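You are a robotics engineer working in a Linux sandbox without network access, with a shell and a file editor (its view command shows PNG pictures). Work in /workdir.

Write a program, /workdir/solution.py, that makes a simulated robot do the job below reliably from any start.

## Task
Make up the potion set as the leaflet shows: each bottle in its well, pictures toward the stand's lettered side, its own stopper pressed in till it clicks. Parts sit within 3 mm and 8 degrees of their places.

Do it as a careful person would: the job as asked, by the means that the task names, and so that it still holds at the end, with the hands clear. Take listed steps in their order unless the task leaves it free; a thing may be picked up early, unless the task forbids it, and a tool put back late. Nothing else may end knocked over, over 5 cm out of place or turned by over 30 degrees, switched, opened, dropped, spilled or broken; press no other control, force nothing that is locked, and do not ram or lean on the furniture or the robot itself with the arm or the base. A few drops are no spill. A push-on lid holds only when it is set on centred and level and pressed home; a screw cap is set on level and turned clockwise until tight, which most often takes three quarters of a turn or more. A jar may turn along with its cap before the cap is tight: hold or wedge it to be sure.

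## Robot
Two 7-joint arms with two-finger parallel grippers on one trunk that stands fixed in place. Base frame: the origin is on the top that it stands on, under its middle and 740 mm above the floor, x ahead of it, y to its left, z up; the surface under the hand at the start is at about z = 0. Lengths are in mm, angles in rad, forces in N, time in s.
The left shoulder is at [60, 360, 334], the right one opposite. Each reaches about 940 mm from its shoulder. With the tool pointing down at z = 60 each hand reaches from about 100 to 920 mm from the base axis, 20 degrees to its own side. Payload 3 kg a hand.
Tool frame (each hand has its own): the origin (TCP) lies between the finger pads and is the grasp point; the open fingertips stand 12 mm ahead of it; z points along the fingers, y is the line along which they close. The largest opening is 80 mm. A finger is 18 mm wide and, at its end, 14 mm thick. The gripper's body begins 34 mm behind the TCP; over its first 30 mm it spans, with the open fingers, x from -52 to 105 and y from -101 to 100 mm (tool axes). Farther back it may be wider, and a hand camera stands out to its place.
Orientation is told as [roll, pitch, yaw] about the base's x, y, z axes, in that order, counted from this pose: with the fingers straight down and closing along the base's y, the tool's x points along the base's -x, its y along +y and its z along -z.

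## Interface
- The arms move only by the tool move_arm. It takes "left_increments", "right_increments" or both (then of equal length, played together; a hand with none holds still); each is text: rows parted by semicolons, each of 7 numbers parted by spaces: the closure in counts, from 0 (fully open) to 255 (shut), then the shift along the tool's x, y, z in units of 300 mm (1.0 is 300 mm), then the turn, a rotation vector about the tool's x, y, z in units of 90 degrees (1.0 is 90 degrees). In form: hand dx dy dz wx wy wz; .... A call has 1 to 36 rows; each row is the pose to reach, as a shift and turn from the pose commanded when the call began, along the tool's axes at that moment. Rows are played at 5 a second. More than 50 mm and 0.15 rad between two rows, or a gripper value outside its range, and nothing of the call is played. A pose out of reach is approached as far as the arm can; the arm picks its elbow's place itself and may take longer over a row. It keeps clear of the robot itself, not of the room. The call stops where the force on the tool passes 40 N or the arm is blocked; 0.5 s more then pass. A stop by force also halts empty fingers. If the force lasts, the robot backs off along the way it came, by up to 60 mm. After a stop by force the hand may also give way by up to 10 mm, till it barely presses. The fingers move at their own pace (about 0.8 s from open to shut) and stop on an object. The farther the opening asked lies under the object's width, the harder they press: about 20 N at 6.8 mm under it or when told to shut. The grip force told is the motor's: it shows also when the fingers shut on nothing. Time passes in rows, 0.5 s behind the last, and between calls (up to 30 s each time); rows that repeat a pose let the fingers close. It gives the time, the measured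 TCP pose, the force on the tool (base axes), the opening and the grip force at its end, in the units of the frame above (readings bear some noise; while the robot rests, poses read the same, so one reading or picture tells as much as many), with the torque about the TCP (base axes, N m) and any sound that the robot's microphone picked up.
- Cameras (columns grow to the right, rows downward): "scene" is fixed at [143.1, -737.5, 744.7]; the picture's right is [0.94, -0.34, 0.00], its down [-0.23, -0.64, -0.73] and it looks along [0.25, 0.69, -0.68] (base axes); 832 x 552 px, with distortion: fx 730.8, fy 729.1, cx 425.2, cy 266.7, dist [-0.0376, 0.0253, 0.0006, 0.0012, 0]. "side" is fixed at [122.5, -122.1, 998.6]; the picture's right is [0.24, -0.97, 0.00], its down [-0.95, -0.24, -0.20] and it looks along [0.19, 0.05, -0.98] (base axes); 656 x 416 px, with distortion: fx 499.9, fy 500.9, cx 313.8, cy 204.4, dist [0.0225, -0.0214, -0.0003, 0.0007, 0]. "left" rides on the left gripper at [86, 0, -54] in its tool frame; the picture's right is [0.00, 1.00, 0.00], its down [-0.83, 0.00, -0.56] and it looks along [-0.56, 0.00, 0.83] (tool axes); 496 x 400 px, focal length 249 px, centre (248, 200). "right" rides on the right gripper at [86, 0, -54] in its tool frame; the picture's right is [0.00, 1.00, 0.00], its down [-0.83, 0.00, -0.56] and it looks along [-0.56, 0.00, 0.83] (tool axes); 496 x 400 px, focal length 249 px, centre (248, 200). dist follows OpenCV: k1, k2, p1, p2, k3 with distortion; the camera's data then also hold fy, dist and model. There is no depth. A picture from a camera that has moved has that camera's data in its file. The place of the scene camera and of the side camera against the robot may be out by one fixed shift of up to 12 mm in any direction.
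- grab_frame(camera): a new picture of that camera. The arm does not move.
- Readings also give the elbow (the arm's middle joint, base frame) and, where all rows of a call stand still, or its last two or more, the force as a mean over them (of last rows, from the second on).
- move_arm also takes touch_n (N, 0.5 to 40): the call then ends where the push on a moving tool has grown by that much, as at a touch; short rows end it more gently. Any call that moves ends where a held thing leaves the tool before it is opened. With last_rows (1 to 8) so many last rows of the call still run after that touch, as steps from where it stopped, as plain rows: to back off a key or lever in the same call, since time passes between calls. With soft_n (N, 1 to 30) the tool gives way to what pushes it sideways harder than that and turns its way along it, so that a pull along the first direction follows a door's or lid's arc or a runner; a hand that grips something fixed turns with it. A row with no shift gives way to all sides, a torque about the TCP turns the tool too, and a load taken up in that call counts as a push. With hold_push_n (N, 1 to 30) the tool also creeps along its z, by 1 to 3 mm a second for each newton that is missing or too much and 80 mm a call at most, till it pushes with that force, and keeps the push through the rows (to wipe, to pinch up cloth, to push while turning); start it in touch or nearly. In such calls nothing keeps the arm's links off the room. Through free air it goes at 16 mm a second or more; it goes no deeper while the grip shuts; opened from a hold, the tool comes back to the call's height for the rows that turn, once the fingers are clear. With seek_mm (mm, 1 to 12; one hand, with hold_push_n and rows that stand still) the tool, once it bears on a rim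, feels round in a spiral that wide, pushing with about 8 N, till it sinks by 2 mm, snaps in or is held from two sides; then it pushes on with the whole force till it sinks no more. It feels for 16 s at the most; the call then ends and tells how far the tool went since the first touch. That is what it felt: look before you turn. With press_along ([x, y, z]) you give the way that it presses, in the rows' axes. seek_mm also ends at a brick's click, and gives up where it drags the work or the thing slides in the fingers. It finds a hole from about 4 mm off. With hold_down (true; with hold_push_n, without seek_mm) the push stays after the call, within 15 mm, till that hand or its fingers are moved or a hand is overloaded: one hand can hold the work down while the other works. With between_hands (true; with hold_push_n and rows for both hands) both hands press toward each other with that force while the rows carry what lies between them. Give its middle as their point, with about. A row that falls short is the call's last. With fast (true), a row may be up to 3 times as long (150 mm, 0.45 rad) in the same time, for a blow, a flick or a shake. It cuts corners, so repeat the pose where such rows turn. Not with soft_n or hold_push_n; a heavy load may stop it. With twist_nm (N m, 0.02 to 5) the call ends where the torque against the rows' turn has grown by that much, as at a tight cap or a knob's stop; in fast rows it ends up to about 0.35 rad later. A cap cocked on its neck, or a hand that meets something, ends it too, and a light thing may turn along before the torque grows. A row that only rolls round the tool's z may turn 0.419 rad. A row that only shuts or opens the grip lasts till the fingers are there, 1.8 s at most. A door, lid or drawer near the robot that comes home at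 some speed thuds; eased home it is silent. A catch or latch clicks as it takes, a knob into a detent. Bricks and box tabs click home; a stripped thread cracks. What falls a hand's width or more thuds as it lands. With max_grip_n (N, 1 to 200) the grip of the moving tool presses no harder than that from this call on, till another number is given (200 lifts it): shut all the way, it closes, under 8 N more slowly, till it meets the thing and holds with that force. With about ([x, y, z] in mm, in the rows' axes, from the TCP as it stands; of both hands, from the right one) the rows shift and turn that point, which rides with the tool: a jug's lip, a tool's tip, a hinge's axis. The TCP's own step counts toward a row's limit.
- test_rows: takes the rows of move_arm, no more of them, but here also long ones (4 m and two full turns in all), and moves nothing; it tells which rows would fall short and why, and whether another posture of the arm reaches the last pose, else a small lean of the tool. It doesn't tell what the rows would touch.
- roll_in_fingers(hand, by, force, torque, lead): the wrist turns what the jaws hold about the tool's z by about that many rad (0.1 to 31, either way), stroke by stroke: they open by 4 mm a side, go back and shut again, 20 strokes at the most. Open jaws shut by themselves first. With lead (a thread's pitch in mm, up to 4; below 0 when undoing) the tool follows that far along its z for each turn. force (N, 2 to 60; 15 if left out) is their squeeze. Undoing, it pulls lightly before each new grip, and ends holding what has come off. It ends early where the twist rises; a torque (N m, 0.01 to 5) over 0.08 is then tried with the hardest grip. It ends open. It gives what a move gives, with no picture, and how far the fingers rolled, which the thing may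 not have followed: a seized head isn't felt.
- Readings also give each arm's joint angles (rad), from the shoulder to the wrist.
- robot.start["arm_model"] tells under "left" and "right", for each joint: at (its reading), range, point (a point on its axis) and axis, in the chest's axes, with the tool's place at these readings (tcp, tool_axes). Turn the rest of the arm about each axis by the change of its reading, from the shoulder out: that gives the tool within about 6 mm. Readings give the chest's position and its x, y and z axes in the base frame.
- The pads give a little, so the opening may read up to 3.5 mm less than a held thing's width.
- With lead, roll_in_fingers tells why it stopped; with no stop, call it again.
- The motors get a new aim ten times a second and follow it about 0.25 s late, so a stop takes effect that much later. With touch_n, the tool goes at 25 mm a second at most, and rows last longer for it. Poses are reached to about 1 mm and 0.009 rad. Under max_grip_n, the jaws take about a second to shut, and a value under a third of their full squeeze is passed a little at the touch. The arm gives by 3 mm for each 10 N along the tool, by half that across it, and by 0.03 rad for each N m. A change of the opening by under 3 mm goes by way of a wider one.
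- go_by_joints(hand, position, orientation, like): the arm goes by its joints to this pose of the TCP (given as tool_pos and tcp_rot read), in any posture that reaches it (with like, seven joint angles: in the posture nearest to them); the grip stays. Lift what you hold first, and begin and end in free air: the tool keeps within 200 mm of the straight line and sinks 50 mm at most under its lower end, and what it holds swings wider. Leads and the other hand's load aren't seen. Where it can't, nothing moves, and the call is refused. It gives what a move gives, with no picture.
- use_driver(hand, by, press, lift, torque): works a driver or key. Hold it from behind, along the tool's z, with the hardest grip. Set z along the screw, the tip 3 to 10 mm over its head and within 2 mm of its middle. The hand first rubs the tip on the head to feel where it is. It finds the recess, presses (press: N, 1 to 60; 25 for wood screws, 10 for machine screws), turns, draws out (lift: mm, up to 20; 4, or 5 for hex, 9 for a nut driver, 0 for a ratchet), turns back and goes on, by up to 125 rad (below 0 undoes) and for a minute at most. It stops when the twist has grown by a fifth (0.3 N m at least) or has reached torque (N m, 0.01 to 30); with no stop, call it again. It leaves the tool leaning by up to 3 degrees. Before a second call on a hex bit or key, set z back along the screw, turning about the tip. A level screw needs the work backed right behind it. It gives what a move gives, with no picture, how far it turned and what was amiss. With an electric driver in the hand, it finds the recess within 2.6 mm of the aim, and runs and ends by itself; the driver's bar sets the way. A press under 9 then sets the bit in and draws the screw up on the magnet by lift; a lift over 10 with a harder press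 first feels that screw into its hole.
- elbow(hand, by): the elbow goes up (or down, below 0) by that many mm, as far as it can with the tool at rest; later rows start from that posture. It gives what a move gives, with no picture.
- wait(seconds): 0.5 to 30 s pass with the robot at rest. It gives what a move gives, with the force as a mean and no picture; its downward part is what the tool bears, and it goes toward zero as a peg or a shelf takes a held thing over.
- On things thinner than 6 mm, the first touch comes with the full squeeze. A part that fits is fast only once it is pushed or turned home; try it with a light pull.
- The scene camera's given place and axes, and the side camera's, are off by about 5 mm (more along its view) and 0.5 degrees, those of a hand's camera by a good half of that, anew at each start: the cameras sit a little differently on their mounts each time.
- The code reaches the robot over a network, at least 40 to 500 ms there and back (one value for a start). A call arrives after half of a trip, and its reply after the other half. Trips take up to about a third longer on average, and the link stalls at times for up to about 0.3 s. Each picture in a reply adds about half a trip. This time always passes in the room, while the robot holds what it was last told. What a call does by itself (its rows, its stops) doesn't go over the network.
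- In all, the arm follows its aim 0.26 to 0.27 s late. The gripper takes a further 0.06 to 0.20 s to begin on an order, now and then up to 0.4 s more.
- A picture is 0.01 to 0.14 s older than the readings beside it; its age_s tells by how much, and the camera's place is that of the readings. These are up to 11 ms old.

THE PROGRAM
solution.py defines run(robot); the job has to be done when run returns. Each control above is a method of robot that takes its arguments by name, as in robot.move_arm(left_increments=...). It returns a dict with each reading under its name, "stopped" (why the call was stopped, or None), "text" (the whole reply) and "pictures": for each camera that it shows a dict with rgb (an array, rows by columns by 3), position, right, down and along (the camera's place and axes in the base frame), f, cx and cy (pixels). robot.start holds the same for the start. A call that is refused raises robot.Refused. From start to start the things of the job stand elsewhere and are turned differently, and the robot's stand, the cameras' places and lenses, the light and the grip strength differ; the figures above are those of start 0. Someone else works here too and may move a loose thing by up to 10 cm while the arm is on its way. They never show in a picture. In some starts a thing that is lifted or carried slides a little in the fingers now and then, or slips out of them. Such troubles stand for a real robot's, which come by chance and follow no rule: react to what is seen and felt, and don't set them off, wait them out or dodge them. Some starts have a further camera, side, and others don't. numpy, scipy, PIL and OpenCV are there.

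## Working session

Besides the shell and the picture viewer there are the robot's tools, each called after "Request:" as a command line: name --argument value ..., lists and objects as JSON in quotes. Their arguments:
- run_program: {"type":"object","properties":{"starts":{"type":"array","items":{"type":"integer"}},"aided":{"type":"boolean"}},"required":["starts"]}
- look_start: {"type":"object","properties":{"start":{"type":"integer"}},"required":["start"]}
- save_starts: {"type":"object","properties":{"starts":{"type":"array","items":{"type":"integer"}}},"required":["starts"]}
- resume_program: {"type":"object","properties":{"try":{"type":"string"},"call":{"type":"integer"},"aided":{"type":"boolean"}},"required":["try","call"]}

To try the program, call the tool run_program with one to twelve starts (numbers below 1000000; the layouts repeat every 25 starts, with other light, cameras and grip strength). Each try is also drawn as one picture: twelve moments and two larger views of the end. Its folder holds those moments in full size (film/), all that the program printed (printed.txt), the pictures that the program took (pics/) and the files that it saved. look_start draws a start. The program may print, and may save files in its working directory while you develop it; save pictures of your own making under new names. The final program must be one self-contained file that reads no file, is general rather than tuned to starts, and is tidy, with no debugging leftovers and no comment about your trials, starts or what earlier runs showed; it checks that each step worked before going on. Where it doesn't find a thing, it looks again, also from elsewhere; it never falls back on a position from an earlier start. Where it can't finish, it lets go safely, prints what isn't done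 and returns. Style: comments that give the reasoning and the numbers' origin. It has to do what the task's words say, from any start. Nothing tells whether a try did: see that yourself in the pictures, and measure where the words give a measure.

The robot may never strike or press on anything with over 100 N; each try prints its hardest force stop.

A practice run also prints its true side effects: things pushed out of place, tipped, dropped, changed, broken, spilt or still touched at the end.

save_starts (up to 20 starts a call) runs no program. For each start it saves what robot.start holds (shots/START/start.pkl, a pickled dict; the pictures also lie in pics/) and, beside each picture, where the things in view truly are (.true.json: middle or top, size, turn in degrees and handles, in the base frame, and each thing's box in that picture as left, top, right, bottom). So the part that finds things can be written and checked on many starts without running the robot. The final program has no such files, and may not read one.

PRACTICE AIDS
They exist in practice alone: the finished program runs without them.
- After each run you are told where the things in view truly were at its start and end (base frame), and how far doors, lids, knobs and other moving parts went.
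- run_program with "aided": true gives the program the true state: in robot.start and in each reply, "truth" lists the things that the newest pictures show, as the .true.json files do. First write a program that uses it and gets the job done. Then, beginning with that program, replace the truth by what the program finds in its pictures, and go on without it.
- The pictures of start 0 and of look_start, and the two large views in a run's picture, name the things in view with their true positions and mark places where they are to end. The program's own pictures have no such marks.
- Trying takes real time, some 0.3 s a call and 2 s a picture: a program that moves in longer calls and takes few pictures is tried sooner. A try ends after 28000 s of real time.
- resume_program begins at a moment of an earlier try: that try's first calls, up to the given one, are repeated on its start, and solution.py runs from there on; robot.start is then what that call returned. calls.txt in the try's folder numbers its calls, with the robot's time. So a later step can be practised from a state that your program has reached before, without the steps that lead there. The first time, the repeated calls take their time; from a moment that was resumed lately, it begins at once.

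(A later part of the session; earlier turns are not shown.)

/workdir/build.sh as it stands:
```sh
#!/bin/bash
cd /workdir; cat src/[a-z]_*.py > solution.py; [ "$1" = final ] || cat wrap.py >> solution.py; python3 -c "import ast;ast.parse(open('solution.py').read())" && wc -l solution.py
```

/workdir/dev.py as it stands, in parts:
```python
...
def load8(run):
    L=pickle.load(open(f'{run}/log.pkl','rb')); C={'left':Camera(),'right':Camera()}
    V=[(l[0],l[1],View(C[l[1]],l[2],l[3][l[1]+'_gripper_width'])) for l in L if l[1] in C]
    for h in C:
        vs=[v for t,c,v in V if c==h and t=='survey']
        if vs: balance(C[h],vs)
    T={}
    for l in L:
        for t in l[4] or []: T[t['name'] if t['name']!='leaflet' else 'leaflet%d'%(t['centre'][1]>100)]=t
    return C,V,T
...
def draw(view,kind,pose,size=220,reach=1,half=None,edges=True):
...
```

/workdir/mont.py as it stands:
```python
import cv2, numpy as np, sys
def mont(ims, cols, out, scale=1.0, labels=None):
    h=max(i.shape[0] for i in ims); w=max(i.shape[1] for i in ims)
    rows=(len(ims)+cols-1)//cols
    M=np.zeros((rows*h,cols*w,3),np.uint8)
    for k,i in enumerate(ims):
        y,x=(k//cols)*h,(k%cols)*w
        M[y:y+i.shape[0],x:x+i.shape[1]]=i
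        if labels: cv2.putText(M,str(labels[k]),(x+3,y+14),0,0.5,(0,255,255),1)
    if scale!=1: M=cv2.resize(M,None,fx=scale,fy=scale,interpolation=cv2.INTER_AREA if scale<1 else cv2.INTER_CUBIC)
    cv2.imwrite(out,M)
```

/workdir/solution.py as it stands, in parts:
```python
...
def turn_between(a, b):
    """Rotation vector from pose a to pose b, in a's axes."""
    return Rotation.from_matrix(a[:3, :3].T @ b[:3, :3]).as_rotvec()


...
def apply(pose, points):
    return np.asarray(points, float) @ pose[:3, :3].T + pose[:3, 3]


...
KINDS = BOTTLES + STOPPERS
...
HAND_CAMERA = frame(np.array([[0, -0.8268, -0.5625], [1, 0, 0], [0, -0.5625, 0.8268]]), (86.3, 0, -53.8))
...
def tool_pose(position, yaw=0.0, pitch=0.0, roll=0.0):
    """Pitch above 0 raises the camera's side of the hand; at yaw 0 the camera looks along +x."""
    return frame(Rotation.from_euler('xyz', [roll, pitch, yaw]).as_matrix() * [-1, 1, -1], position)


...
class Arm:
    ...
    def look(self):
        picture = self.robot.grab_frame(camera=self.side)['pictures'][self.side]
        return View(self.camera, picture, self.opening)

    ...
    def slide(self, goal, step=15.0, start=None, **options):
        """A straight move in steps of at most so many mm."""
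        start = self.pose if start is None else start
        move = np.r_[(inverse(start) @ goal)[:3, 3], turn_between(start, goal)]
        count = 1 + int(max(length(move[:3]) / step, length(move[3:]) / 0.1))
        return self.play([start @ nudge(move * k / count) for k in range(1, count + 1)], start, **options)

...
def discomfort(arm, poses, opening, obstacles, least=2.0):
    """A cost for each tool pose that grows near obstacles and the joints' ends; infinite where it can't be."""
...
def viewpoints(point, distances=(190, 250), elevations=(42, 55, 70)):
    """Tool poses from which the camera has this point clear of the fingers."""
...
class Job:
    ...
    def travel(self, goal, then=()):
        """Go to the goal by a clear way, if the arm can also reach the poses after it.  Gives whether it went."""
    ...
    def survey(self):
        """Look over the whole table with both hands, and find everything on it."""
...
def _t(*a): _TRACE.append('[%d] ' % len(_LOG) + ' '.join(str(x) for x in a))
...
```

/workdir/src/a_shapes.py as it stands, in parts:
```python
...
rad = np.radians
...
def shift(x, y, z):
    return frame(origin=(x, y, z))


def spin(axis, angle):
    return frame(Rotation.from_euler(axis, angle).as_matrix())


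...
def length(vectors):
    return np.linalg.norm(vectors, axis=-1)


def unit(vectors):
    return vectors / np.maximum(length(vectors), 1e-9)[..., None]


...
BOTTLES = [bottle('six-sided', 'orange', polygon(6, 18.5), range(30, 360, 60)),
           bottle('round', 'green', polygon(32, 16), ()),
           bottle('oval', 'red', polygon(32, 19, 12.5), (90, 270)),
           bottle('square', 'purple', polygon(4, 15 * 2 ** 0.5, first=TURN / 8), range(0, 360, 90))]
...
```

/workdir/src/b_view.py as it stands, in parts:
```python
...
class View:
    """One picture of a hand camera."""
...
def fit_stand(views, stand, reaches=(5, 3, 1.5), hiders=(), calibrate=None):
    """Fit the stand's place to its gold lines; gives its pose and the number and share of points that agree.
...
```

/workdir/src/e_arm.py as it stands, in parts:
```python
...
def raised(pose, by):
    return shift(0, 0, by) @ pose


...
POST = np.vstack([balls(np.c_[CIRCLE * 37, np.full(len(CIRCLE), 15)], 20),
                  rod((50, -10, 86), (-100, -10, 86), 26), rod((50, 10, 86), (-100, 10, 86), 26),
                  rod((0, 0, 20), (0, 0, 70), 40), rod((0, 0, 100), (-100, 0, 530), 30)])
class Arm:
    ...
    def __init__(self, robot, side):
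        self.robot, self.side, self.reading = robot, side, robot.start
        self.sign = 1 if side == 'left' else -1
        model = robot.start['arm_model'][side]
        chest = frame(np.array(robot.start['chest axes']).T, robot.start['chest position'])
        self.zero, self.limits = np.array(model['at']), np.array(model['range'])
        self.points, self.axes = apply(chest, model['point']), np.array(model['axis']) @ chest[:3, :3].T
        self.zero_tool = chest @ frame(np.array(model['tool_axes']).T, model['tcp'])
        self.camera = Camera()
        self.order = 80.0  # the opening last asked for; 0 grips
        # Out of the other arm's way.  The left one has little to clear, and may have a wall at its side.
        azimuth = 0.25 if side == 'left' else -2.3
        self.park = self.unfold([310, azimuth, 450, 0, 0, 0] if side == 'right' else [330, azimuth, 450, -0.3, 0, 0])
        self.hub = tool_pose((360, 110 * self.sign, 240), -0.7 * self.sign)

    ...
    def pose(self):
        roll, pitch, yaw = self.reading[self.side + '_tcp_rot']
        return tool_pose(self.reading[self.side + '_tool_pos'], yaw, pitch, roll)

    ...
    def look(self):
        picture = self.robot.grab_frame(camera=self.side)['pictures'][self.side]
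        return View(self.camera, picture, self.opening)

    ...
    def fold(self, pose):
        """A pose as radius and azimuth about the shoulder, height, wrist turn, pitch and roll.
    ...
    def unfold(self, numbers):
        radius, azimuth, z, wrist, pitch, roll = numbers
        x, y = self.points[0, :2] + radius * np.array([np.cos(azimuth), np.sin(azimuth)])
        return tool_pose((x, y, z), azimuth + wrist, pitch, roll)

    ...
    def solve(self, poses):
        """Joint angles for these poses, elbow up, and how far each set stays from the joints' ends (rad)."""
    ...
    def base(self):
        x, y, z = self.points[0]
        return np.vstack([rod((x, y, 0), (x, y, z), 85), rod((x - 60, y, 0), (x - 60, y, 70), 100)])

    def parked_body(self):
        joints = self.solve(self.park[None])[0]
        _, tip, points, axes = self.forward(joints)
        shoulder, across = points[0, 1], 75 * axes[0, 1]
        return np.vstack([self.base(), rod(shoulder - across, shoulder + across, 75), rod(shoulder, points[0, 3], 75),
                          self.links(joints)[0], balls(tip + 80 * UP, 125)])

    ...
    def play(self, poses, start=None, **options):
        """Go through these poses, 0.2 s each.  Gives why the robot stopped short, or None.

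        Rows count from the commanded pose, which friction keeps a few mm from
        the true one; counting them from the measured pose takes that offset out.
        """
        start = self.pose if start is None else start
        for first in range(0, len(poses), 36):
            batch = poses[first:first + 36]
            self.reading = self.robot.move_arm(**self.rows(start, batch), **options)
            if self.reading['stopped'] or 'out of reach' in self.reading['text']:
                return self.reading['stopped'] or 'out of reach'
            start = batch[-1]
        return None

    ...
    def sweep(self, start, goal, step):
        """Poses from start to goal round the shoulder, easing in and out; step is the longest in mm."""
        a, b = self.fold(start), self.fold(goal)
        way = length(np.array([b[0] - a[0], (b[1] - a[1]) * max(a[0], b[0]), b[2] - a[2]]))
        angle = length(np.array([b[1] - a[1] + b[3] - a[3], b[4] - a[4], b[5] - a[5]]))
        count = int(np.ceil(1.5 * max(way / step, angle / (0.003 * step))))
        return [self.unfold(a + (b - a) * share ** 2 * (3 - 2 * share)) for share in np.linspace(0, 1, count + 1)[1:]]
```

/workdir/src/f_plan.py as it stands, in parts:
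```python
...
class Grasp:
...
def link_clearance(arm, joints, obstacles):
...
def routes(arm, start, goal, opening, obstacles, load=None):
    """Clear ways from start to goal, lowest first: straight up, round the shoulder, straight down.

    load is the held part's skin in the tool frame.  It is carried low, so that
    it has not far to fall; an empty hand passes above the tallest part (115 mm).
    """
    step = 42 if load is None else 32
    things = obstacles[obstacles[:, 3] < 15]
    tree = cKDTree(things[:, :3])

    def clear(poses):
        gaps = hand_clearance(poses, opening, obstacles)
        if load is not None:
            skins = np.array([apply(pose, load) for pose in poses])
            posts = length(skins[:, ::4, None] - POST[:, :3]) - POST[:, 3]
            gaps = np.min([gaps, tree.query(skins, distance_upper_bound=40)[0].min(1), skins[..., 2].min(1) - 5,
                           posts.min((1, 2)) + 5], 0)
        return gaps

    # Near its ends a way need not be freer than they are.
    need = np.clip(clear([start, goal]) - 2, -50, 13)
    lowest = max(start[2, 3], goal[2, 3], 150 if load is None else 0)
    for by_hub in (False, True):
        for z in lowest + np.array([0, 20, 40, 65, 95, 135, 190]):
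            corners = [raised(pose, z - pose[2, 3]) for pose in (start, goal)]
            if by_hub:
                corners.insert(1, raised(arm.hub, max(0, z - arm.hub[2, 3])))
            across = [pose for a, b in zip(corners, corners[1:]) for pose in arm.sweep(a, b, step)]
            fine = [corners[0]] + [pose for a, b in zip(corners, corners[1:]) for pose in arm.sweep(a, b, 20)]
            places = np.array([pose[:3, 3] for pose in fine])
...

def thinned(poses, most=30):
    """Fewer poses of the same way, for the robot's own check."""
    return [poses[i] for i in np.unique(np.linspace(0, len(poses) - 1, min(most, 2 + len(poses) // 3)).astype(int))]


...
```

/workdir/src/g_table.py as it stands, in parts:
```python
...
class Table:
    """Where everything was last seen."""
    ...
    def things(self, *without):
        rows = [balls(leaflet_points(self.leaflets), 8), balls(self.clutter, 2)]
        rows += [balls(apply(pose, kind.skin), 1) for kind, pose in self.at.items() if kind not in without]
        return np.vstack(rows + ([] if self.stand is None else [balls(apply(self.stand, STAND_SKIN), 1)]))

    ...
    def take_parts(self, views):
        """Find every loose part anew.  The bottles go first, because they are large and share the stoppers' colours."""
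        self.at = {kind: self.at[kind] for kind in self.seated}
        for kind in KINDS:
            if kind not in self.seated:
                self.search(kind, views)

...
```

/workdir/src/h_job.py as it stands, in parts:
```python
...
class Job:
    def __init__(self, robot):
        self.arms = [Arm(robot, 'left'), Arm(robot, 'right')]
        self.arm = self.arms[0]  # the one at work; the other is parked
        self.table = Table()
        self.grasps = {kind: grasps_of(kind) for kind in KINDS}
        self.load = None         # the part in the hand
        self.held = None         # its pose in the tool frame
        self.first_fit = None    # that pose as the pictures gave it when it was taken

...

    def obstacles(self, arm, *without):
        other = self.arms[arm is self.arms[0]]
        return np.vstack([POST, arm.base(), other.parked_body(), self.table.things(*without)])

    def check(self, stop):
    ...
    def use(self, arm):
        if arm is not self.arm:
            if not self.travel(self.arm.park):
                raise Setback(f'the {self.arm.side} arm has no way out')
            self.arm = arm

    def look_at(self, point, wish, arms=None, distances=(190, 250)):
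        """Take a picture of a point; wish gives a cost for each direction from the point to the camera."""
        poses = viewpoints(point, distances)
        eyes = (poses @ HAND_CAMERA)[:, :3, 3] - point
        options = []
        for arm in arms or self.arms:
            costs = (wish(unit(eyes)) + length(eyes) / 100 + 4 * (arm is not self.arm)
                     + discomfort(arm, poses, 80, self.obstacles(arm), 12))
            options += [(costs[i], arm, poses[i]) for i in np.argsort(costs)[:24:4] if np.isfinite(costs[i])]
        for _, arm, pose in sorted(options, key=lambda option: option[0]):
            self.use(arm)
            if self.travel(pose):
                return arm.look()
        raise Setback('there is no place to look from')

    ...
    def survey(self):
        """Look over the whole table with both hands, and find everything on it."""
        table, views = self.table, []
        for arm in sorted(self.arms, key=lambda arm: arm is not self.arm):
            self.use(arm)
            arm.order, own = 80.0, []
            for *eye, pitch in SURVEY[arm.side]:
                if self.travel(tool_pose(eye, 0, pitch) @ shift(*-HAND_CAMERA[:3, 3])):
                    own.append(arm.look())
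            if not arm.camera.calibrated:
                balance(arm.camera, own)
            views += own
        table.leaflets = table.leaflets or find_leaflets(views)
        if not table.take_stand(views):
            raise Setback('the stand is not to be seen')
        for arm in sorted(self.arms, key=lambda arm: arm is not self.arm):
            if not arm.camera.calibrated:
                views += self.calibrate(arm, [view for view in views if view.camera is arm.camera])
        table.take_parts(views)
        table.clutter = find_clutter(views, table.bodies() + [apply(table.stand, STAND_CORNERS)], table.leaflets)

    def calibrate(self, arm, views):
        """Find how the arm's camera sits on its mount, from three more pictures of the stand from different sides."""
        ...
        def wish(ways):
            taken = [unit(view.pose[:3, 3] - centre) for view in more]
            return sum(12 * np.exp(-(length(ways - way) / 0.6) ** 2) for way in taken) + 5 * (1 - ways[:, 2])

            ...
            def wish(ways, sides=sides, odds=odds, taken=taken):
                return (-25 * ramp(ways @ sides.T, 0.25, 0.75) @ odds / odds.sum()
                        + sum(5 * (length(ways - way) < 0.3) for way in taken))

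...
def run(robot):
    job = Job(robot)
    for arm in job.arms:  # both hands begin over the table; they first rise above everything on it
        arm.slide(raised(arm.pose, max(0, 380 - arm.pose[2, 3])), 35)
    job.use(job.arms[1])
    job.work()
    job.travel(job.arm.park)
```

Request:
run_program --starts '[0]' --aided true

```text
start 0: the program ran to its end; ended at 87 s after 41 calls; force stops 0; side effects: none; picture: runs/009_start0/film.png
truly, at the start (base frame, mm): potion stand middle [366.0, -97.0, 10.0], turned -90.0 degrees; round potion bottle middle [294.0, -104.0, 35.0], turned -86.0 degrees; square potion bottle middle [454.0, -150.0, 35.0], turned 37.0 degrees; six-sided potion bottle middle [204.0, -17.0, 35.0], turned -129.0 degrees; oval potion bottle middle [300.0, -306.0, 35.0], turned -60.0 degrees; toadstool stopper middle [169.0, 64.0, 20.0], turned 127.0 degrees; pumpkin stopper middle [229.0, 78.0, 21.0], turned 157.0 degrees; crystal stopper middle [162.0, -227.0, 25.0], turned 154.0 degrees; eyeball stopper middle [520.0, -27.0, 20.0], turned 167.0 degrees; leaflet middle [657.0, -171.0, 133.0], turned -91.0 degrees; ghost shade middle [396.0, 253.0, 48.0], turned -100.0 degrees; leaflet middle [645.0, 383.0, 133.0], turned -90.0 degrees
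truly, at the end (base frame, mm): potion stand middle [366.0, -97.0, 10.0], turned -90.0 degrees; round potion bottle middle [294.0, -104.0, 35.0], turned -86.0 degrees; square potion bottle middle [454.0, -150.0, 35.0], turned 37.0 degrees; six-sided potion bottle middle [204.0, -17.0, 35.0], turned -129.0 degrees; oval potion bottle middle [300.0, -306.0, 35.0], turned -60.0 degrees; toadstool stopper middle [169.0, 64.0, 20.0], turned 127.0 degrees; pumpkin stopper middle [229.0, 78.0, 21.0], turned 157.0 degrees; crystal stopper middle [162.0, -227.0, 25.0], turned 154.0 degrees; eyeball stopper middle [520.0, -27.0, 20.0], turned 167.0 degrees; leaflet middle [657.0, -171.0, 133.0], turned -91.0 degrees; ghost shade middle [396.0, 253.0, 48.0], turned -100.0 degrees; witch hat middle [281.0, 268.0, 23.0], turned -90.0 degrees
^^^^^^^^^^^^^^^^^^^^^^^
  File "solution.py", line 1560, in new
    _t('>>', name, *[getattr(x, 'name', getattr(x, 'side', '')) for x in a]); return old(s, *a, **k)
                                                                                     ~~~^^^^^^^^^^^^
  File "solution.py", line 1299, in calibrate
    more.append(self.look_at(centre, wish, [arm], (230,)))
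                ~~~~~~~~~~~~^^^^^^^^^^^^^^^^^^^^^^^^^^^^^
  File "solution.py", line 1262, in look_at
    self.use(arm)
    ~~~~~~~~^^^^^
  File "solution.py", line 1560, in new
    _t('>>', name, *[getattr(x, 'name', getattr(x, 'side', '')) for x in a]); return old(s, *a, **k)
                                                                                     ~~~^^^^^^^^^^^^
  File "solution.py", line 1249, in use
    raise Setback(f'the {self.arm.side} arm has no way out')
<run_path>.Setback: the left arm has no way out

calls 41 real 68 s
```

```bash
cd /workdir; head -70 runs/009_start0/trace.txt | cut -c1-330
```

```text
[1]   move left 2 {} t 1.8 [589.3, 63.7, 380.5] [0.0, 0.0, 0.0] F [-0.1, -0.1, 0.7] w 80.0 0.0 elb 636 
[1] slide to [589.8  63.3 380. ] miss [-0.5  0.4  0.5]
[2]   move right 4 {} t 3.4 [514.8, -376.5, 379.4] [0.0, 0.0, 0.0] F [-0.2, 0.7, 0.5] w 80.0 0.0 elb 660 
[2] slide to [ 514.7 -376.6  380. ] miss [ 0.1  0.1 -0.6]
[2] >> use right
[4]   move left 27 {} t 9.9 [380.7, 441.2, 449.3] [-0.002, -0.002, -0.053] F [0.4, -0.1, 0.7] w 80.0 0.0 elb 619 
[4] >> survey
[4] >> use right
[6]   move right 12 {} t 13.4 [386.3, -330.2, 326.7] [0.0, 0.0, 0.0] F [0.7, 0.6, -0.2] w 80.0 0.0 elb 628 
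[7] look right tool [ 387.1  -329.67  326.7 ] cam-reading [ 0.8   0.53 -0.  ]
[9]   move right 12 {} t 17.3 [386.0, -130.2, 326.7] [0.0, 0.0, 0.0] F [0.4, 0.2, 0.3] w 80.0 0.1 elb 649 
[10] look right tool [ 386.49 -129.63  326.49] cam-reading [ 0.49  0.57 -0.21]
[12]   move right 15 {} t 21.8 [300.9, -100.4, 246.6] [0.0, 0.601, -0.002] F [1.0, 0.5, -0.9] w 80.0 0.2 elb 658 
[13] look right tool [301.82 -99.99 246.6 ] cam-reading [0.92 0.41 0.  ]
[15]   move right 13 {} t 25.9 [301.8, -300.1, 246.9] [0.0, 0.599, -0.002] F [0.1, -0.6, -0.4] w 80.0 0.1 elb 656 
[16] look right tool [ 302.36 -299.19  246.82] cam-reading [ 0.56  0.91 -0.08]
[16] >> use left
[18]   move right 36 {} t 34.6 [-93.6, -623.4, 449.7] [0.005, 0.051, -2.115] F [0.2, 0.8, 0.6] w 80.0 0.1 elb 555 
[19]   move right 7 {} t 36.8 [-145.4, -592.4, 450.0] [0.0, 0.002, -2.298] F [-0.6, -0.4, -0.2] w 80.0 0.1 elb 535 
[21]   move left 17 {} t 41.3 [386.5, 269.8, 326.4] [0.0, 0.002, 0.002] F [0.1, 0.5, -0.8] w 80.0 0.1 elb 634 
[22] look left tool [386.1  270.77 326.14] cam-reading [-0.4   0.97 -0.26]
[24]   move left 12 {} t 45.2 [385.9, 70.1, 325.3] [0.0, 0.002, 0.002] F [0.1, 0.0, 0.2] w 80.0 0.1 elb 657 
[25] look left tool [385.71  70.56 325.46] cam-reading [-0.19  0.46  0.16]
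[27]   move left 15 {} t 49.7 [300.5, 30.6, 246.3] [0.005, 0.597, 0.0] F [-0.3, -0.2, -0.5] w 80.0 0.1 elb 652 
[28] look left tool [300.49  31.24 246.47] cam-reading [-0.01  0.64  0.17]
[30]   move left 13 {} t 53.9 [301.1, 229.8, 247.3] [-0.002, 0.597, -0.002] F [-0.6, 1.2, 0.0] w 80.0 0.1 elb 660 
[31] look left tool [301.12 230.45 247.29] cam-reading [ 0.02  0.65 -0.01]
[31] >> calibrate left 
[31] >> use left
[33]   move left 30 {} t 65.7 [364.0, -93.4, 172.2] [-0.003, 0.122, -1.829] F [-0.3, 0.0, 0.9] w 80.0 0.1 elb 619 
[34] look left tool [363.72 -92.55 172.41] cam-reading [-0.28  0.85  0.21]
[34] >> use left
[36]   move left 34 {} t 74.3 [321.6, -173.5, 154.0] [0.002, -0.365, 2.004] F [-0.3, -0.7, 0.0] w 80.0 0.0 elb 532 
[37] look left tool [ 321.73 -172.98  154.34] cam-reading [0.13 0.52 0.34]
[37] >> use left
[39]   move left 36 {} t 83.3 [289.7, -142.1, 155.6] [0.0, -0.372, -1.081] F [-1.3, -0.3, 0.0] w 80.0 0.1 elb 623 
[40]   move left 14 {} t 86.9 [283.6, -135.3, 154.6] [0.002, -0.366, -0.436] F [-0.6, -0.5, -0.5] w 80.0 0.1 elb 625 
[41] look left tool [ 283.29 -134.41  154.85] cam-reading [-0.31  0.89  0.25]
[41] fit_stand 7 views [365.91 -96.32   0.  ] yaw -90.0 tilt 0.0 agree 751 share 0.99
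[41] >> calibrate right 
[41] >> use right
[41] SETBACK the left arm has no way out
[41] Traceback (most recent call last):
  File "solution.py", line 1579, in run
    try: _run(_Rec(robot))
         ~~~~^^^^^^^^^^^^^
  File "solution.py", line 1523, in run
    job.work()
    ~~~~~~~~^^
  File "solution.py", line 1513, in work
    self.survey()
    ~~~~~~~~~~~^^
  File "solution.py", line 1560, in new
    _t('>>', name, *[getattr(x, 'name', getattr(x, 'side', '')) for x in a]); return old(s, *a, **k)
                                                                                     ~~~^^^^^^^^^^^^
  File "solution.py", line 1286, in survey
    views += self.calibrate(arm, [view for view in views if view.camera is arm.camera])
             ~~~~~~~~~~~~~~^^^^^^^^^^^^^^^^^^^^^^^^^^^^^^^^^^^^^^^^^^^^^^^^^^^^^^^^^^^^
  File "solution.py", line 1560, in new
    _t('>>', name, *[getattr(x, 'name', getattr(x, 'side', '')) for x in a]); return old(s, *a, **k)
                                                                                     ~~~^^^^^^^^^^^^
  File "solution.py", line 1299, in calibrate
    more.append(self.look_at(centre, wish, [arm], (230,)))
                ~~~~~~~~~~~~^^^^^^^^^^^^^^^^^^^^^^^^^^^^^
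  File "solution.py", line 1262, in look_at
    self.use(arm)
    ~~~~~~~~^^^^^
  File "solution.py", line 1560, in new
    _t('>>', name, *[getattr(x, 'name', getattr(x, 'side', '')) for x in a]); return old(s, *a, **k)
                                                                                     ~~~^^^^^^^^^^^^
```

View /workdir/runs/009_start0/film.png

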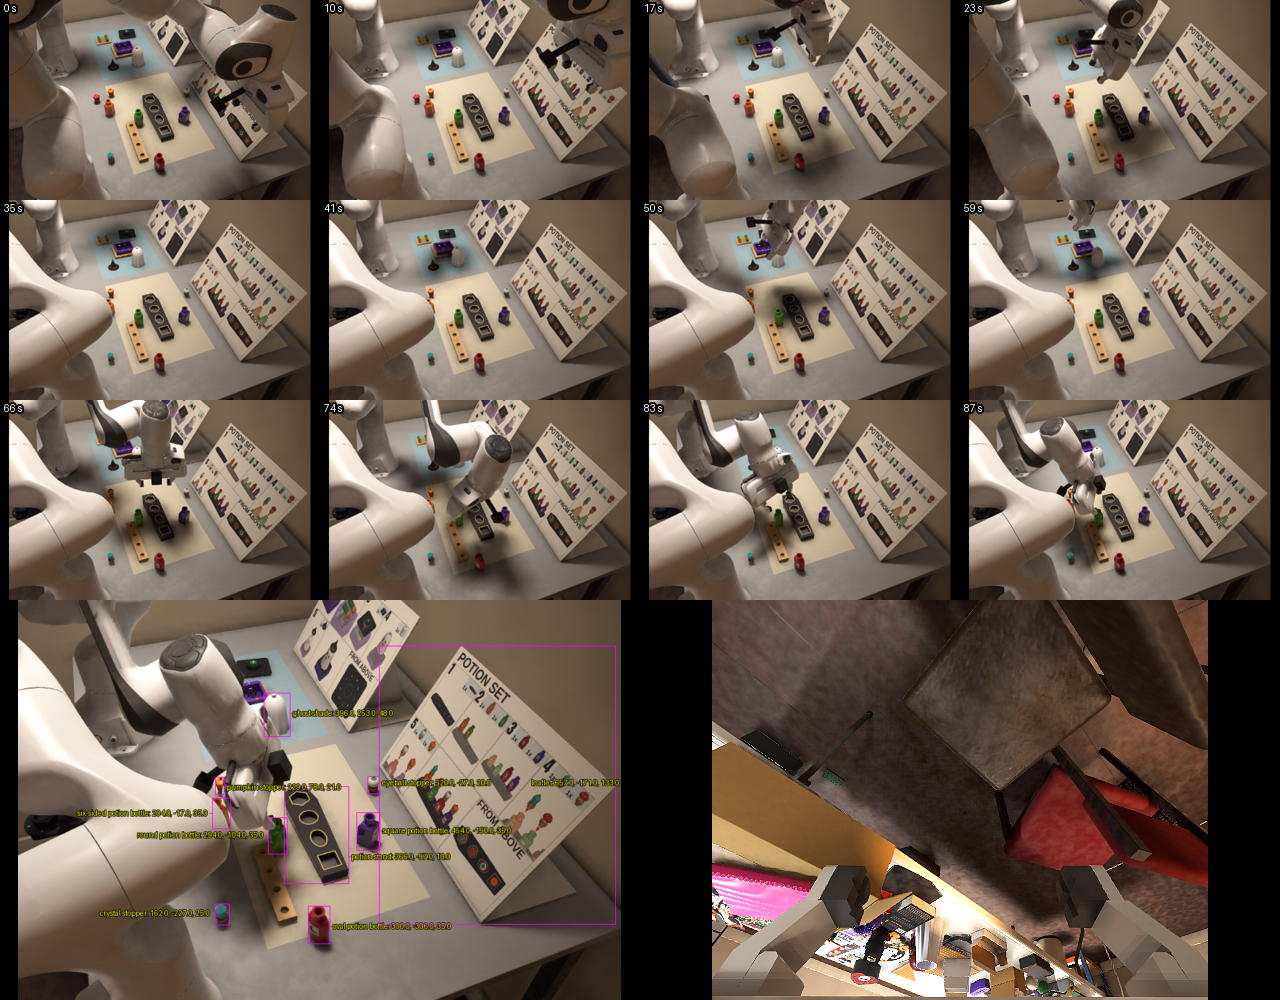

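```bash
cd /workdir; python3 - <<'E'
p='src/e_arm.py'; s=open(p).read()
old=s[s.index("        # Out of the other arm's way."):s.index("        self.hub =")]
new='''        # Out of the other arm's way.  The left one has little to clear, and may have a wall at its side.
        self.park = self.unfold([380, -1.1, 400, 0.5, 0, 0] if side == 'right' else [340, 0.25, 400, -0.3, 0, 0])
'''
s=s.replace(old,new)
old=s[s.index("        count = int(np.ceil(1.5 * max(way"):]
new='''        rows = max(way / step, angle / (0.0033 * step))
        count = int(np.ceil(rows)) + 2 if rows > 0.01 else 0
        speeds = np.minimum(np.minimum(np.arange(count) + 1, count - np.arange(count)), 3)
        return [self.unfold(a + (b - a) * share) for share in np.cumsum(speeds) / max(speeds.sum(), 1)]
'''
s=s.replace(old,new)
open(p,'w').write(s)

p='src/f_plan.py'; s=open(p).read()
old=s[s.index("    lowest = max(start[2, 3]"):s.index("def thinned")]
new='''    lowest = max(min(start[2, 3], goal[2, 3]), 150 if load is None else 0)
    for by_hub in (False, True):
        for z in lowest + np.array([0, 20, 40, 65, 95, 135, 190, 260]):
            corners = [raised(pose, max(0, z - pose[2, 3])) for pose in [start] + by_hub * [arm.hub] + [goal]]
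            legs = list(zip([start] + corners, corners + [goal]))
            fine = [start] + [pose for a, b in legs for pose in arm.sweep(a, b, 20)]
            places = np.array([pose[:2, 3] for pose in fine])
            needed = np.min([np.minimum(13, need[k] + 0.25 * length(places - end[:2, 3]))
                             for k, end in enumerate((start, goal))], 0)
            if np.any(clear(fine) < needed):
                continue
            if link_clearance(arm, arm.solve(np.array(fine[::2]))[0], things).min() < 0:
                continue
            # The arm follows 0.26 s late and cuts corners, so each leg eases to a halt.
            yield [pose for a, b in legs for pose in arm.sweep(a, b, step)] + [goal]


'''
s=s.replace(old,new).replace("step = 42 if load is None else 32","step = 44 if load is None else 34")
open(p,'w').write(s)

p='src/h_job.py'; s=open(p).read()
old=s[s.index("        for arm in sorted(self.arms, key=lambda arm: arm is not self.arm):\n            if not arm.camera"):s.index("        table.take_parts(views)")]
new='''        if not any(arm.camera.calibrated for arm in self.arms):
            views += self.calibrate(self.arm, [view for view in views if view.camera is self.arm.camera])
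            # The other camera need only agree with this one for as long as its arm takes nothing.
            fit_stand(views, table.stand, (7, 4, 2), calibrate=self.other(self.arm).camera)
        self.views = views
'''
s=s.replace(old,new)
s=s.replace('''    def obstacles(self, arm, *without):
        other = self.arms[arm is self.arms[0]]
        return np.vstack([POST, arm.base(), other.parked_body(), self.table.things(*without)])
''','''    def other(self, arm):
        return self.arms[arm is self.arms[0]]

    def obstacles(self, arm, *without):
        return np.vstack([POST, arm.base(), self.other(arm).parked_body(), self.table.things(*without)])
''')
s=s.replace('''            self.use(arm)
            arm.order = move.opening
''','''            self.use(arm)
            if not arm.camera.calibrated:
                self.calibrate(arm, [view for view in self.views if view.camera is arm.camera])
            arm.order = move.opening
''')
s=s.replace("self.arm = self.arms[0]  # the one","self.arm = self.arms[1]  # the one").replace("job.use(job.arms[1])","job.use(job.arms[0])")
s=s.replace("        self.table = Table()\n","        self.table, self.views = Table(), []  # and the pictures of the last survey\n")
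s=s.replace('''            costs = (wish(unit(eyes)) + length(eyes) / 100 + 4 * (arm is not self.arm)
''','''            turning = np.abs([arm.fold(pose)[3] for pose in poses] - arm.fold(arm.pose)[3])
            costs = (wish(unit(eyes)) + length(eyes) / 100 + 0.7 * turning + 6 * (arm is not self.arm)
''')
open(p,'w').write(s)
E
./build.sh
cat > replay.py <<'E'
"""Re-run the job offline on a recorded try: python3 replay.py RUN [stop_at_call]; leaves `job`, `LOG`."""
import sys
exec(open('/workdir/dev.py').read())
def unpack(rep):
    rep=dict(rep); rep['pictures']={c:dict(p,rgb=cv2.imdecode(p['rgb'],1)) for c,p in rep['pictures'].items()}; return rep
def load(run):
    d=glob.glob(f'/workdir/runs/{run}*')[0]; return pickle.load(open(d+'/log.pkl','rb'))
class Stop(BaseException): pass
class Fake:
    class Refused(Exception): pass
    def __init__(s,run,stop=None): s.start,s.log=load(run); s.n=0; s.stop=stop or len(s.log)
    def __getattr__(s,name):
        def call(**kw):
            if s.n>=s.stop: raise Stop
            n,k,rep=s.log[s.n]
            if n!=name: print('diverged at',s.n,n,name); raise Stop
            s.n+=1
            if isinstance(rep,str): raise s.Refused(rep)
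            return unpack(rep)
        return call
def replay(name,stop=None):
    global job
    old=Job.__init__
    def init(s,r):
        global job; job=s; old(s,r)
    Job.__init__=init
    f=Fake(name,stop)
    try: run(f)
    except Stop: pass
    Job.__init__=old
    return f
def view_at(f,n,cams=None):
    "picture of call number n (as in the trace)"
    name,kw,rep=f.log[n-1]; h=kw['camera']; rep=unpack(rep)
    cam=cams[h] if cams else [a for a in job.arms if a.side==h][0].camera
    w=[l[2][h+'_gripper_width'] for l in f.log[:n] if l[0]=='move_arm' and not isinstance(l[2],str)][-1]
    return View(cam,rep['pictures'][h],w)
def truth_at(f,n,name):
    for l in f.log[:n][::-1]:
        for t in (l[2].get('truth') or [] if not isinstance(l[2],str) else []):
            if name in t['name']: return t
E
```

```text
1588 solution.py
```

Request:
run_program --starts '[0]' --aided true

```text
start 0: the program ran to its end; ended at 111 s after 65 calls; force stops 0; side effects: po orange is still touched; picture: runs/010_start0/film.png
truly, at the start (base frame, mm): potion stand middle [366.0, -97.0, 10.0], turned -90.0 degrees; round potion bottle middle [294.0, -104.0, 35.0], turned -86.0 degrees; square potion bottle middle [454.0, -150.0, 35.0], turned 37.0 degrees; six-sided potion bottle middle [204.0, -17.0, 35.0], turned -129.0 degrees; oval potion bottle middle [300.0, -306.0, 35.0], turned -60.0 degrees; toadstool stopper middle [169.0, 64.0, 20.0], turned 127.0 degrees; pumpkin stopper middle [229.0, 78.0, 21.0], turned 157.0 degrees; crystal stopper middle [162.0, -227.0, 25.0], turned 154.0 degrees; eyeball stopper middle [520.0, -27.0, 20.0], turned 167.0 degrees; leaflet middle [657.0, -171.0, 133.0], turned -91.0 degrees; ghost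 shade middle [396.0, 253.0, 48.0], turned -100.0 degrees; leaflet middle [645.0, 383.0, 133.0], turned -90.0 degrees
truly, at the end (base frame, mm): potion stand middle [366.0, -97.0, 10.0], turned -90.0 degrees; round potion bottle middle [294.0, -104.0, 35.0], turned -86.0 degrees; square potion bottle middle [454.0, -150.0, 35.0], turned 37.0 degrees; six-sided potion bottle middle [368.0, -12.0, 55.0], turned -90.0 degrees; oval potion bottle middle [300.0, -306.0, 35.0], turned -60.0 degrees; toadstool stopper middle [169.0, 64.0, 20.0], turned 127.0 degrees; pumpkin stopper middle [229.0, 78.0, 21.0], turned 157.0 degrees; crystal stopper middle [162.0, -227.0, 25.0], turned 154.0 degrees; eyeball stopper middle [520.0, -27.0, 20.0], turned 167.0 degrees; ghost shade middle [396.0, 253.0, 48.0], turned -100.0 degrees; witch hat middle [281.0, 268.0, 23.0], turned -90.0 degrees; leaflet middle [657.0, -171.0, 133.0], turned -91.0 degrees; night light base middle [361.0, 383.0, 15.0], turned -90.0 degrees; leaflet middle [645.0, 383.0, 133.0], turned -90.0 degrees
Traceback (most recent call last):
  File "solution.py", line 1584, in run
    try: _run(_Rec(robot))
         ~~~~^^^^^^^^^^^^^
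  File "solution.py", line 1528, in run
    job.work()
    ~~~~~~~~^^
  File "solution.py", line 1520, in work
    self.bring(kind)
    ~~~~~~~~~~^^^^^^
  File "solution.py", line 1515, in bring
    self.place(kind, move)
    ~~~~~~~~~~^^^^^^^^^^^^
  File "solution.py", line 1565, in new
    _t('>>', name, *[getattr(x, 'name', getattr(x, 'side', '')) for x in a]); return old(s, *a, **k)
                                                                                     ~~~^^^^^^^^^^^^
  File "solution.py", line 1493, in place
    raise Setback(f'the {kind.name} does not go in')
<run_path>.Setback: the six-sided bottle does not go in

calls 65 real 101 s
```

```bash
cd /workdir; sed -n '/calibrate/,/SETBACK/p' runs/010_start0/trace.txt | cut -c1-250
```

```text
[30] >> calibrate right 
[30] >> use right
[32]   move right 9 {} t 44.7 [382.7, -122.1, 173.2] [0.0, 0.122, 0.349] F [0.4, 0.8, 0.0] w 80.0 0.0 elb 660 
[33] look right tool [ 383.25 -121.61  173.16] cam-reading [ 0.55  0.49 -0.04]
[33] >> use right
[35]   move right 20 {} t 50.5 [443.5, -51.5, 153.4] [-0.004, -0.368, 2.705] F [-0.6, 0.0, 0.0] w 80.0 0.0 elb 621 
[36] look right tool [444.19 -51.31 153.34] cam-reading [ 0.69  0.19 -0.06]
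[36] >> use right
[38]   move right 14 {} t 54.9 [322.2, -13.1, 154.8] [0.0, -0.365, -2.007] F [-0.4, -0.3, 0.0] w 80.0 0.1 elb 633 
[39] look right tool [322.49 -12.48 154.53] cam-reading [ 0.29  0.62 -0.27]
[39] fit_stand 7 views [366.48 -96.37   0.  ] yaw -90.0 tilt 0.0 agree 847 share 0.95
[39] fit_stand 11 views [366.48 -96.37   0.  ] yaw -90.0 tilt 0.0 agree 1187 share 0.96
[39] search_part six-sided bottle [204. -17.   0.] yaw -9.0 tilt 0.0 score 0.60
[39] search_part round bottle [ 294.   -103.82    0.  ] yaw 0.0 tilt 0.0 score 0.67
[39] search_part oval bottle [ 300.29 -306.03    0.  ] yaw 115.6 tilt 0.0 score 0.72
[39] search_part square bottle [ 454.35 -149.9    -0.  ] yaw 36.9 tilt 0.0 score 0.67
[39] search_part crystal stopper [ 161.93 -226.97    0.  ] yaw 2.8 tilt 0.0 score 0.50
[39] search_part toadstool stopper [168.38  65.     0.  ] yaw -0.0 tilt 0.0 score 0.38
[39] search_part eyeball stopper [520.24 -26.38   0.  ] yaw 0.0 tilt 0.0 score 0.33
[39] search_part pumpkin stopper [229.53  78.67   0.  ] yaw -0.0 tilt 0.0 score 0.63
[39] >> find_label six-sided bottle
[39] label_evidence six-sided bottle best 240 ev 0.00 seen 0.00 (array([-1.78, -1.3 ,  0.  ,  0.  , -0.73, -1.2 ]), array([1.78, 1.3 , 0.  , 0.  , 0.73, 1.2 ]))
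[39] >> use right
[41]   move right 33 {} t 78.5 [152.9, 25.2, 141.1] [-0.007, -0.363, 0.441] F [-0.4, -0.4, 1.1] w 80.0 0.0 elb 630 
[42] look right tool [153.36  25.53 140.88] cam-reading [ 0.46  0.33 -0.22]
[42] fit_part six-sided bottle [205.89 -17.09   0.  ] yaw -8.7 tilt 0.0 support 0.78
[42] likeness 0.60
[42] label_evidence six-sided bottle best 240 ev 0.66 seen 0.75 (array([-1.78, -1.3 ,  0.66, -1.  , -0.73, -1.16]), array([1.78, 1.3 , 0.75, 1.  , 0.73, 1.18]))
[42] >> use right
[44]   move right 28 {} t 87.6 [206.4, -17.8, 100.0] [-0.005, -0.175, 2.988] F [-0.1, 0.4, 0.3] w 42.4 0.0 elb 646 
[44] approach six-sided bottle right cost 0.9 final True width 32 height 41 lean -10 goal [366.5  -12.37   4.  ] yaw -90.0 tilt 0.0
[44] >> take six-sided bottle 
[45] look right tool [206.85 -17.19  99.84] cam-reading [ 0.45  0.61 -0.16]
[45] fit_part six-sided bottle [203.59 -16.78   0.  ] yaw -129.6 tilt 0.0 support 0.74
[45] likeness 0.65
[46]   move right 3 {'touch_n': 4.0} t 89.5 [203.7, -17.2, 91.8] [0.004, -0.176, 2.978] F [0.0, 0.0, 0.5] w 42.4 0.0 elb 643 
[46] slide to [204.27 -16.89  91.94] miss [-0.57 -0.31 -0.14]
[47] look right tool [204.26 -16.76  91.86] cam-reading [0.56 0.44 0.06]
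[47] fit_part six-sided bottle [203.75 -17.02  -0.  ] yaw -128.8 tilt 0.0 support 0.75
[47] likeness 0.64
[48]   move right 8 {'touch_n': 4.0} t 92.4 [204.4, -17.1, 59.8] [0.004, -0.176, 2.986] F [-0.6, -0.3, -1.2] w 42.4 0.0 elb 630 
[48] slide to [204.44 -17.13  59.94] miss [-0.04  0.03 -0.14]
[49] look right tool [205.04 -16.62  60.05] cam-reading [0.64 0.48 0.25]
[49] fit_part six-sided bottle [204.44 -16.97  -0.  ] yaw -128.9 tilt 0.0 support 0.66
[49] likeness 0.67
[50]   move right 4 {'touch_n': 4.0} t 94.5 [203.8, -17.7, 45.0] [0.002, -0.176, 2.986] F [-0.6, -0.6, 0.0] w 42.4 0.0 elb 624 
[50] slide to [205.13 -17.08  44.94] miss [-1.33 -0.62  0.06]
[51] look right tool [204.55 -17.47  44.91] cam-reading [ 0.75  0.23 -0.09]
[51] fit_part six-sided bottle [203.12 -17.24  -0.  ] yaw -127.6 tilt 0.0 support 0.60
[51] likeness 0.63
[52]   move right 2 {} t 96.5 [203.6, -17.8, 45.1] [-0.003, -0.176, 2.988] F [0.3, 0.5, -0.2] w 31.6 20.3 elb 621 
[53]   move right 3 {} t 97.9 [203.6, -18.2, 64.5] [-0.003, -0.176, 2.988] F [-0.7, -0.1, -0.3] w 31.6 20.1 elb 630 
[53] slide to [203.6 -17.8  65.1] miss [ 0.  -0.4 -0.6]
[54] look right tool [204.38 -17.41  64.2 ] cam-reading [ 0.78  0.79 -0.3 ]
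[54] fit_part six-sided bottle HELD [ 7.75  0.24 42.64] yaw 119.5 tilt 169.0 support 0.78
[54] >> place six-sided bottle 
[56]   move right 16 {} t 102.8 [368.1, -11.6, 79.8] [0.003, -0.171, -2.621] F [0.6, -0.7, -0.4] w 31.6 19.8 elb 608 
[57] look right tool [368.49 -11.2   79.71] cam-reading [ 0.39  0.4  -0.09]
[57] fit_part six-sided bottle HELD [ 7.97  0.08 42.27] yaw 119.6 tilt 170.1 support 0.85
[57] fit_stand 1 views [366.34 -96.65   0.  ] yaw -90.0 tilt 0.0 agree 120 share 0.98
[58]   move right 2 {'touch_n': 4.0} t 104.5 [367.7, -12.5, 75.5] [-0.004, -0.178, -2.622] F [0.2, 0.3, -0.2] w 31.6 19.9 elb 608 
[58] slide to [367.59 -11.93  74.91] miss [ 0.11 -0.57  0.59]
[59] look right tool [368.21 -12.19  75.6 ] cam-reading [0.51 0.31 0.1 ]
[59] fit_part six-sided bottle HELD [ 7.95  0.08 42.28] yaw 119.6 tilt 170.1 support 0.83
[59] fit_stand 1 views [366.41 -96.66   0.  ] yaw -89.9 tilt 0.0 agree 119 share 0.98
[60]   move right 2 {'touch_n': 4.0} t 106.2 [366.8, -11.9, 70.4] [0.004, -0.173, -2.613] F [0.7, -0.4, -0.9] w 31.6 20.4 elb 606 
[60] slide to [367.59 -11.93  70.91] miss [-0.79  0.03 -0.51]
[61] look right tool [367.14 -11.48  70.33] cam-reading [ 0.34  0.42 -0.07]
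[61] fit_part six-sided bottle HELD [ 7.86  0.08 42.24] yaw 119.6 tilt 170.2 support 0.80
[61] fit_stand 1 views [366.33 -96.36   0.  ] yaw -90.0 tilt 0.0 agree 113 share 0.97
[62]   move right 1 {'touch_n': 4.0} t 107.7 [367.1, -12.2, 68.4] [-0.001, -0.178, -2.622] F [0.0, -0.3, -0.8] w 31.6 19.7 elb 607 
[62] slide to [367.52 -11.63  68.41] miss [-0.42 -0.57 -0.01]
[63] look right tool [367.4  -11.66  68.1 ] cam-reading [ 0.3   0.54 -0.3 ]
[63] fit_part six-sided bottle HELD [ 7.73  0.07 42.31] yaw 119.7 tilt 170.5 support 0.81
[63] fit_stand 1 views [366.49 -96.39   0.  ] yaw -90.0 tilt 0.0 agree 109 share 0.95
[64]   move right 1 {'touch_n': 4.0} t 109.2 [367.8, -12.4, 67.6] [0.004, -0.173, -2.613] F [-0.2, 0.9, -0.5] w 31.6 19.7 elb 607 
[64] slide to [367.67 -11.67  66.91] miss [ 0.13 -0.73  0.69]
[65]   move right 16 {'touch_n': 4.0} t 110.7 [367.6, -12.5, 64.7] [0.004, -0.173, -2.614] F [0.2, -0.2, 0.4] w 31.6 20.5 elb 602 ["stopped in row 4 (right hand): the force on the tool changed by as much as was asked; the commanded pose now lies on t
[65] slide to [367.8  -12.4   44.91] miss [-0.2  -0.1  19.79]
[65] SETBACK the six-sided bottle does not go in
```

```bash
cd /workdir; cat > t13.py <<'E'
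exec(open('replay.py').read())
f=replay('010',45)
k=BOTTLES[0]; P=shift(204.3,-16.7,0)@spin('z',rad(-129))
ims=[]
for n in (42,45,49,51):
    v=view_at(f,n); ims.append(draw(v,k,P,400,1.5))
for n in (54,57,63):
    v=view_at(f,n); ims.append(cv2.resize(v.raw[::-1,::-1,::-1][:,48:448],(400,400)))
mont(ims,4,'v/a.png')
E
timeout 300 python3 t13.py
```

```text
(no output)
```

View /workdir/v/a.png

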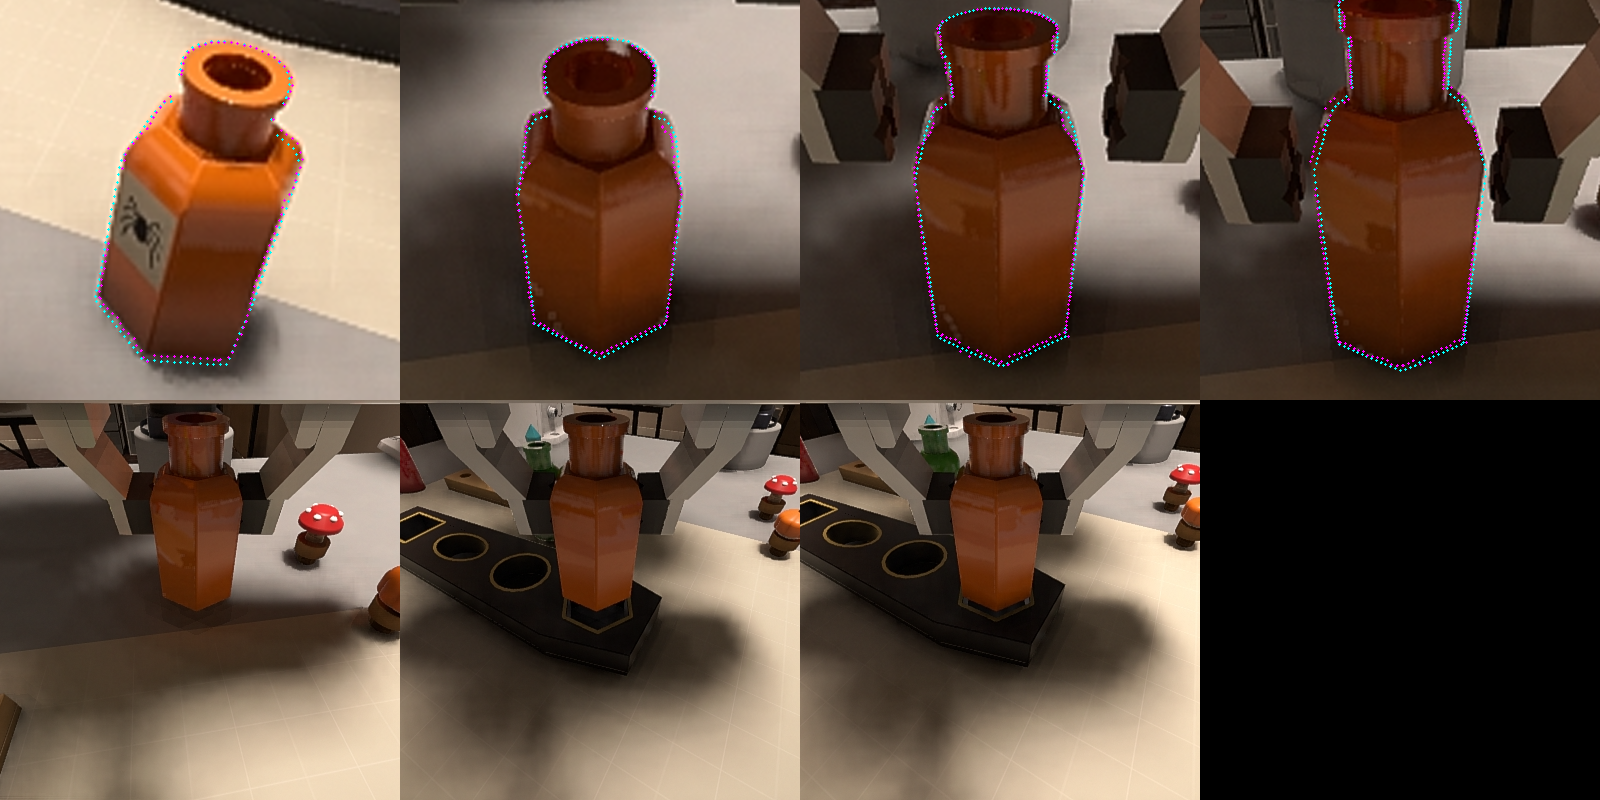

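```bash
cd /workdir; cat > exp1.py <<'E'


def _exp(robot):
    job = Job(robot)
    for arm in job.arms: arm.slide(raised(arm.pose, max(0, 380 - arm.pose[2, 3])), 35)
    job.use(job.arms[0]); job.survey(); arm = job.arm
    for kind in KINDS:
        if kind not in job.table.at: continue
        mid = apply(job.table.at[kind], [0, 0, kind.height / 2])
        poses = viewpoints(mid, (125, 150), (30, 42, 55)); ways = unit((poses @ HAND_CAMERA)[:, :3, 3] - mid)
        cost = discomfort(arm, poses, 80, job.obstacles(arm), 10); took = []
        for _ in range(6):
            c = cost + sum(10 * np.exp(-(length(ways - ways[i]) / 0.5) ** 2) for i in took)
            if np.isfinite(c.min()): took.append(c.argmin())
        for i in sorted(took, key=lambda i: arm.fold(poses[i])[3] * (-1) ** KINDS.index(kind)):
            if job.travel(poses[i]): arm.look(); _t('SHOT', kind.name)
    job.travel(tool_pose((360, -100, 200), 0.5, -0.17))
    for d in ([1,0,0],[1,0,0],[-1,0,0],[-1,0,0],[.4,0,0],[-.4,0,0],[0,1,0],[0,1,0],[0,-1,0],[0,-1,0],[0,.4,0],[0,-.4,0],[0,.2,0],[0,-.2,0],
              [0,0,-3],[0,0,-3],[1,0,-3],[0,0,-3],[-1,0,-3],[0,0,-3],[0,1,-3],[0,0,-3],[0,-1,-3],[0,0,-3],[0,.4,-3],[0,0,-3],[0,-.4,-3],[0,0,-3],[0,0,-15],[0,0,3],[0,0,-3],[0,0,0],[0,0,0]):
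        a = arm.pose; arm.slide(shift(*d) @ a, 4); b = arm.pose
        _t('MICRO', d, 'extra', b[:3, 3] - a[:3, 3] - d, 'turn', 1000 * (a[:3, :3] @ turn_between(a, b)), arm.reading['right_joint angles'])
_run = _exp
E
./build.sh; cat exp1.py >> solution.py
```

```text
1588 solution.py
```

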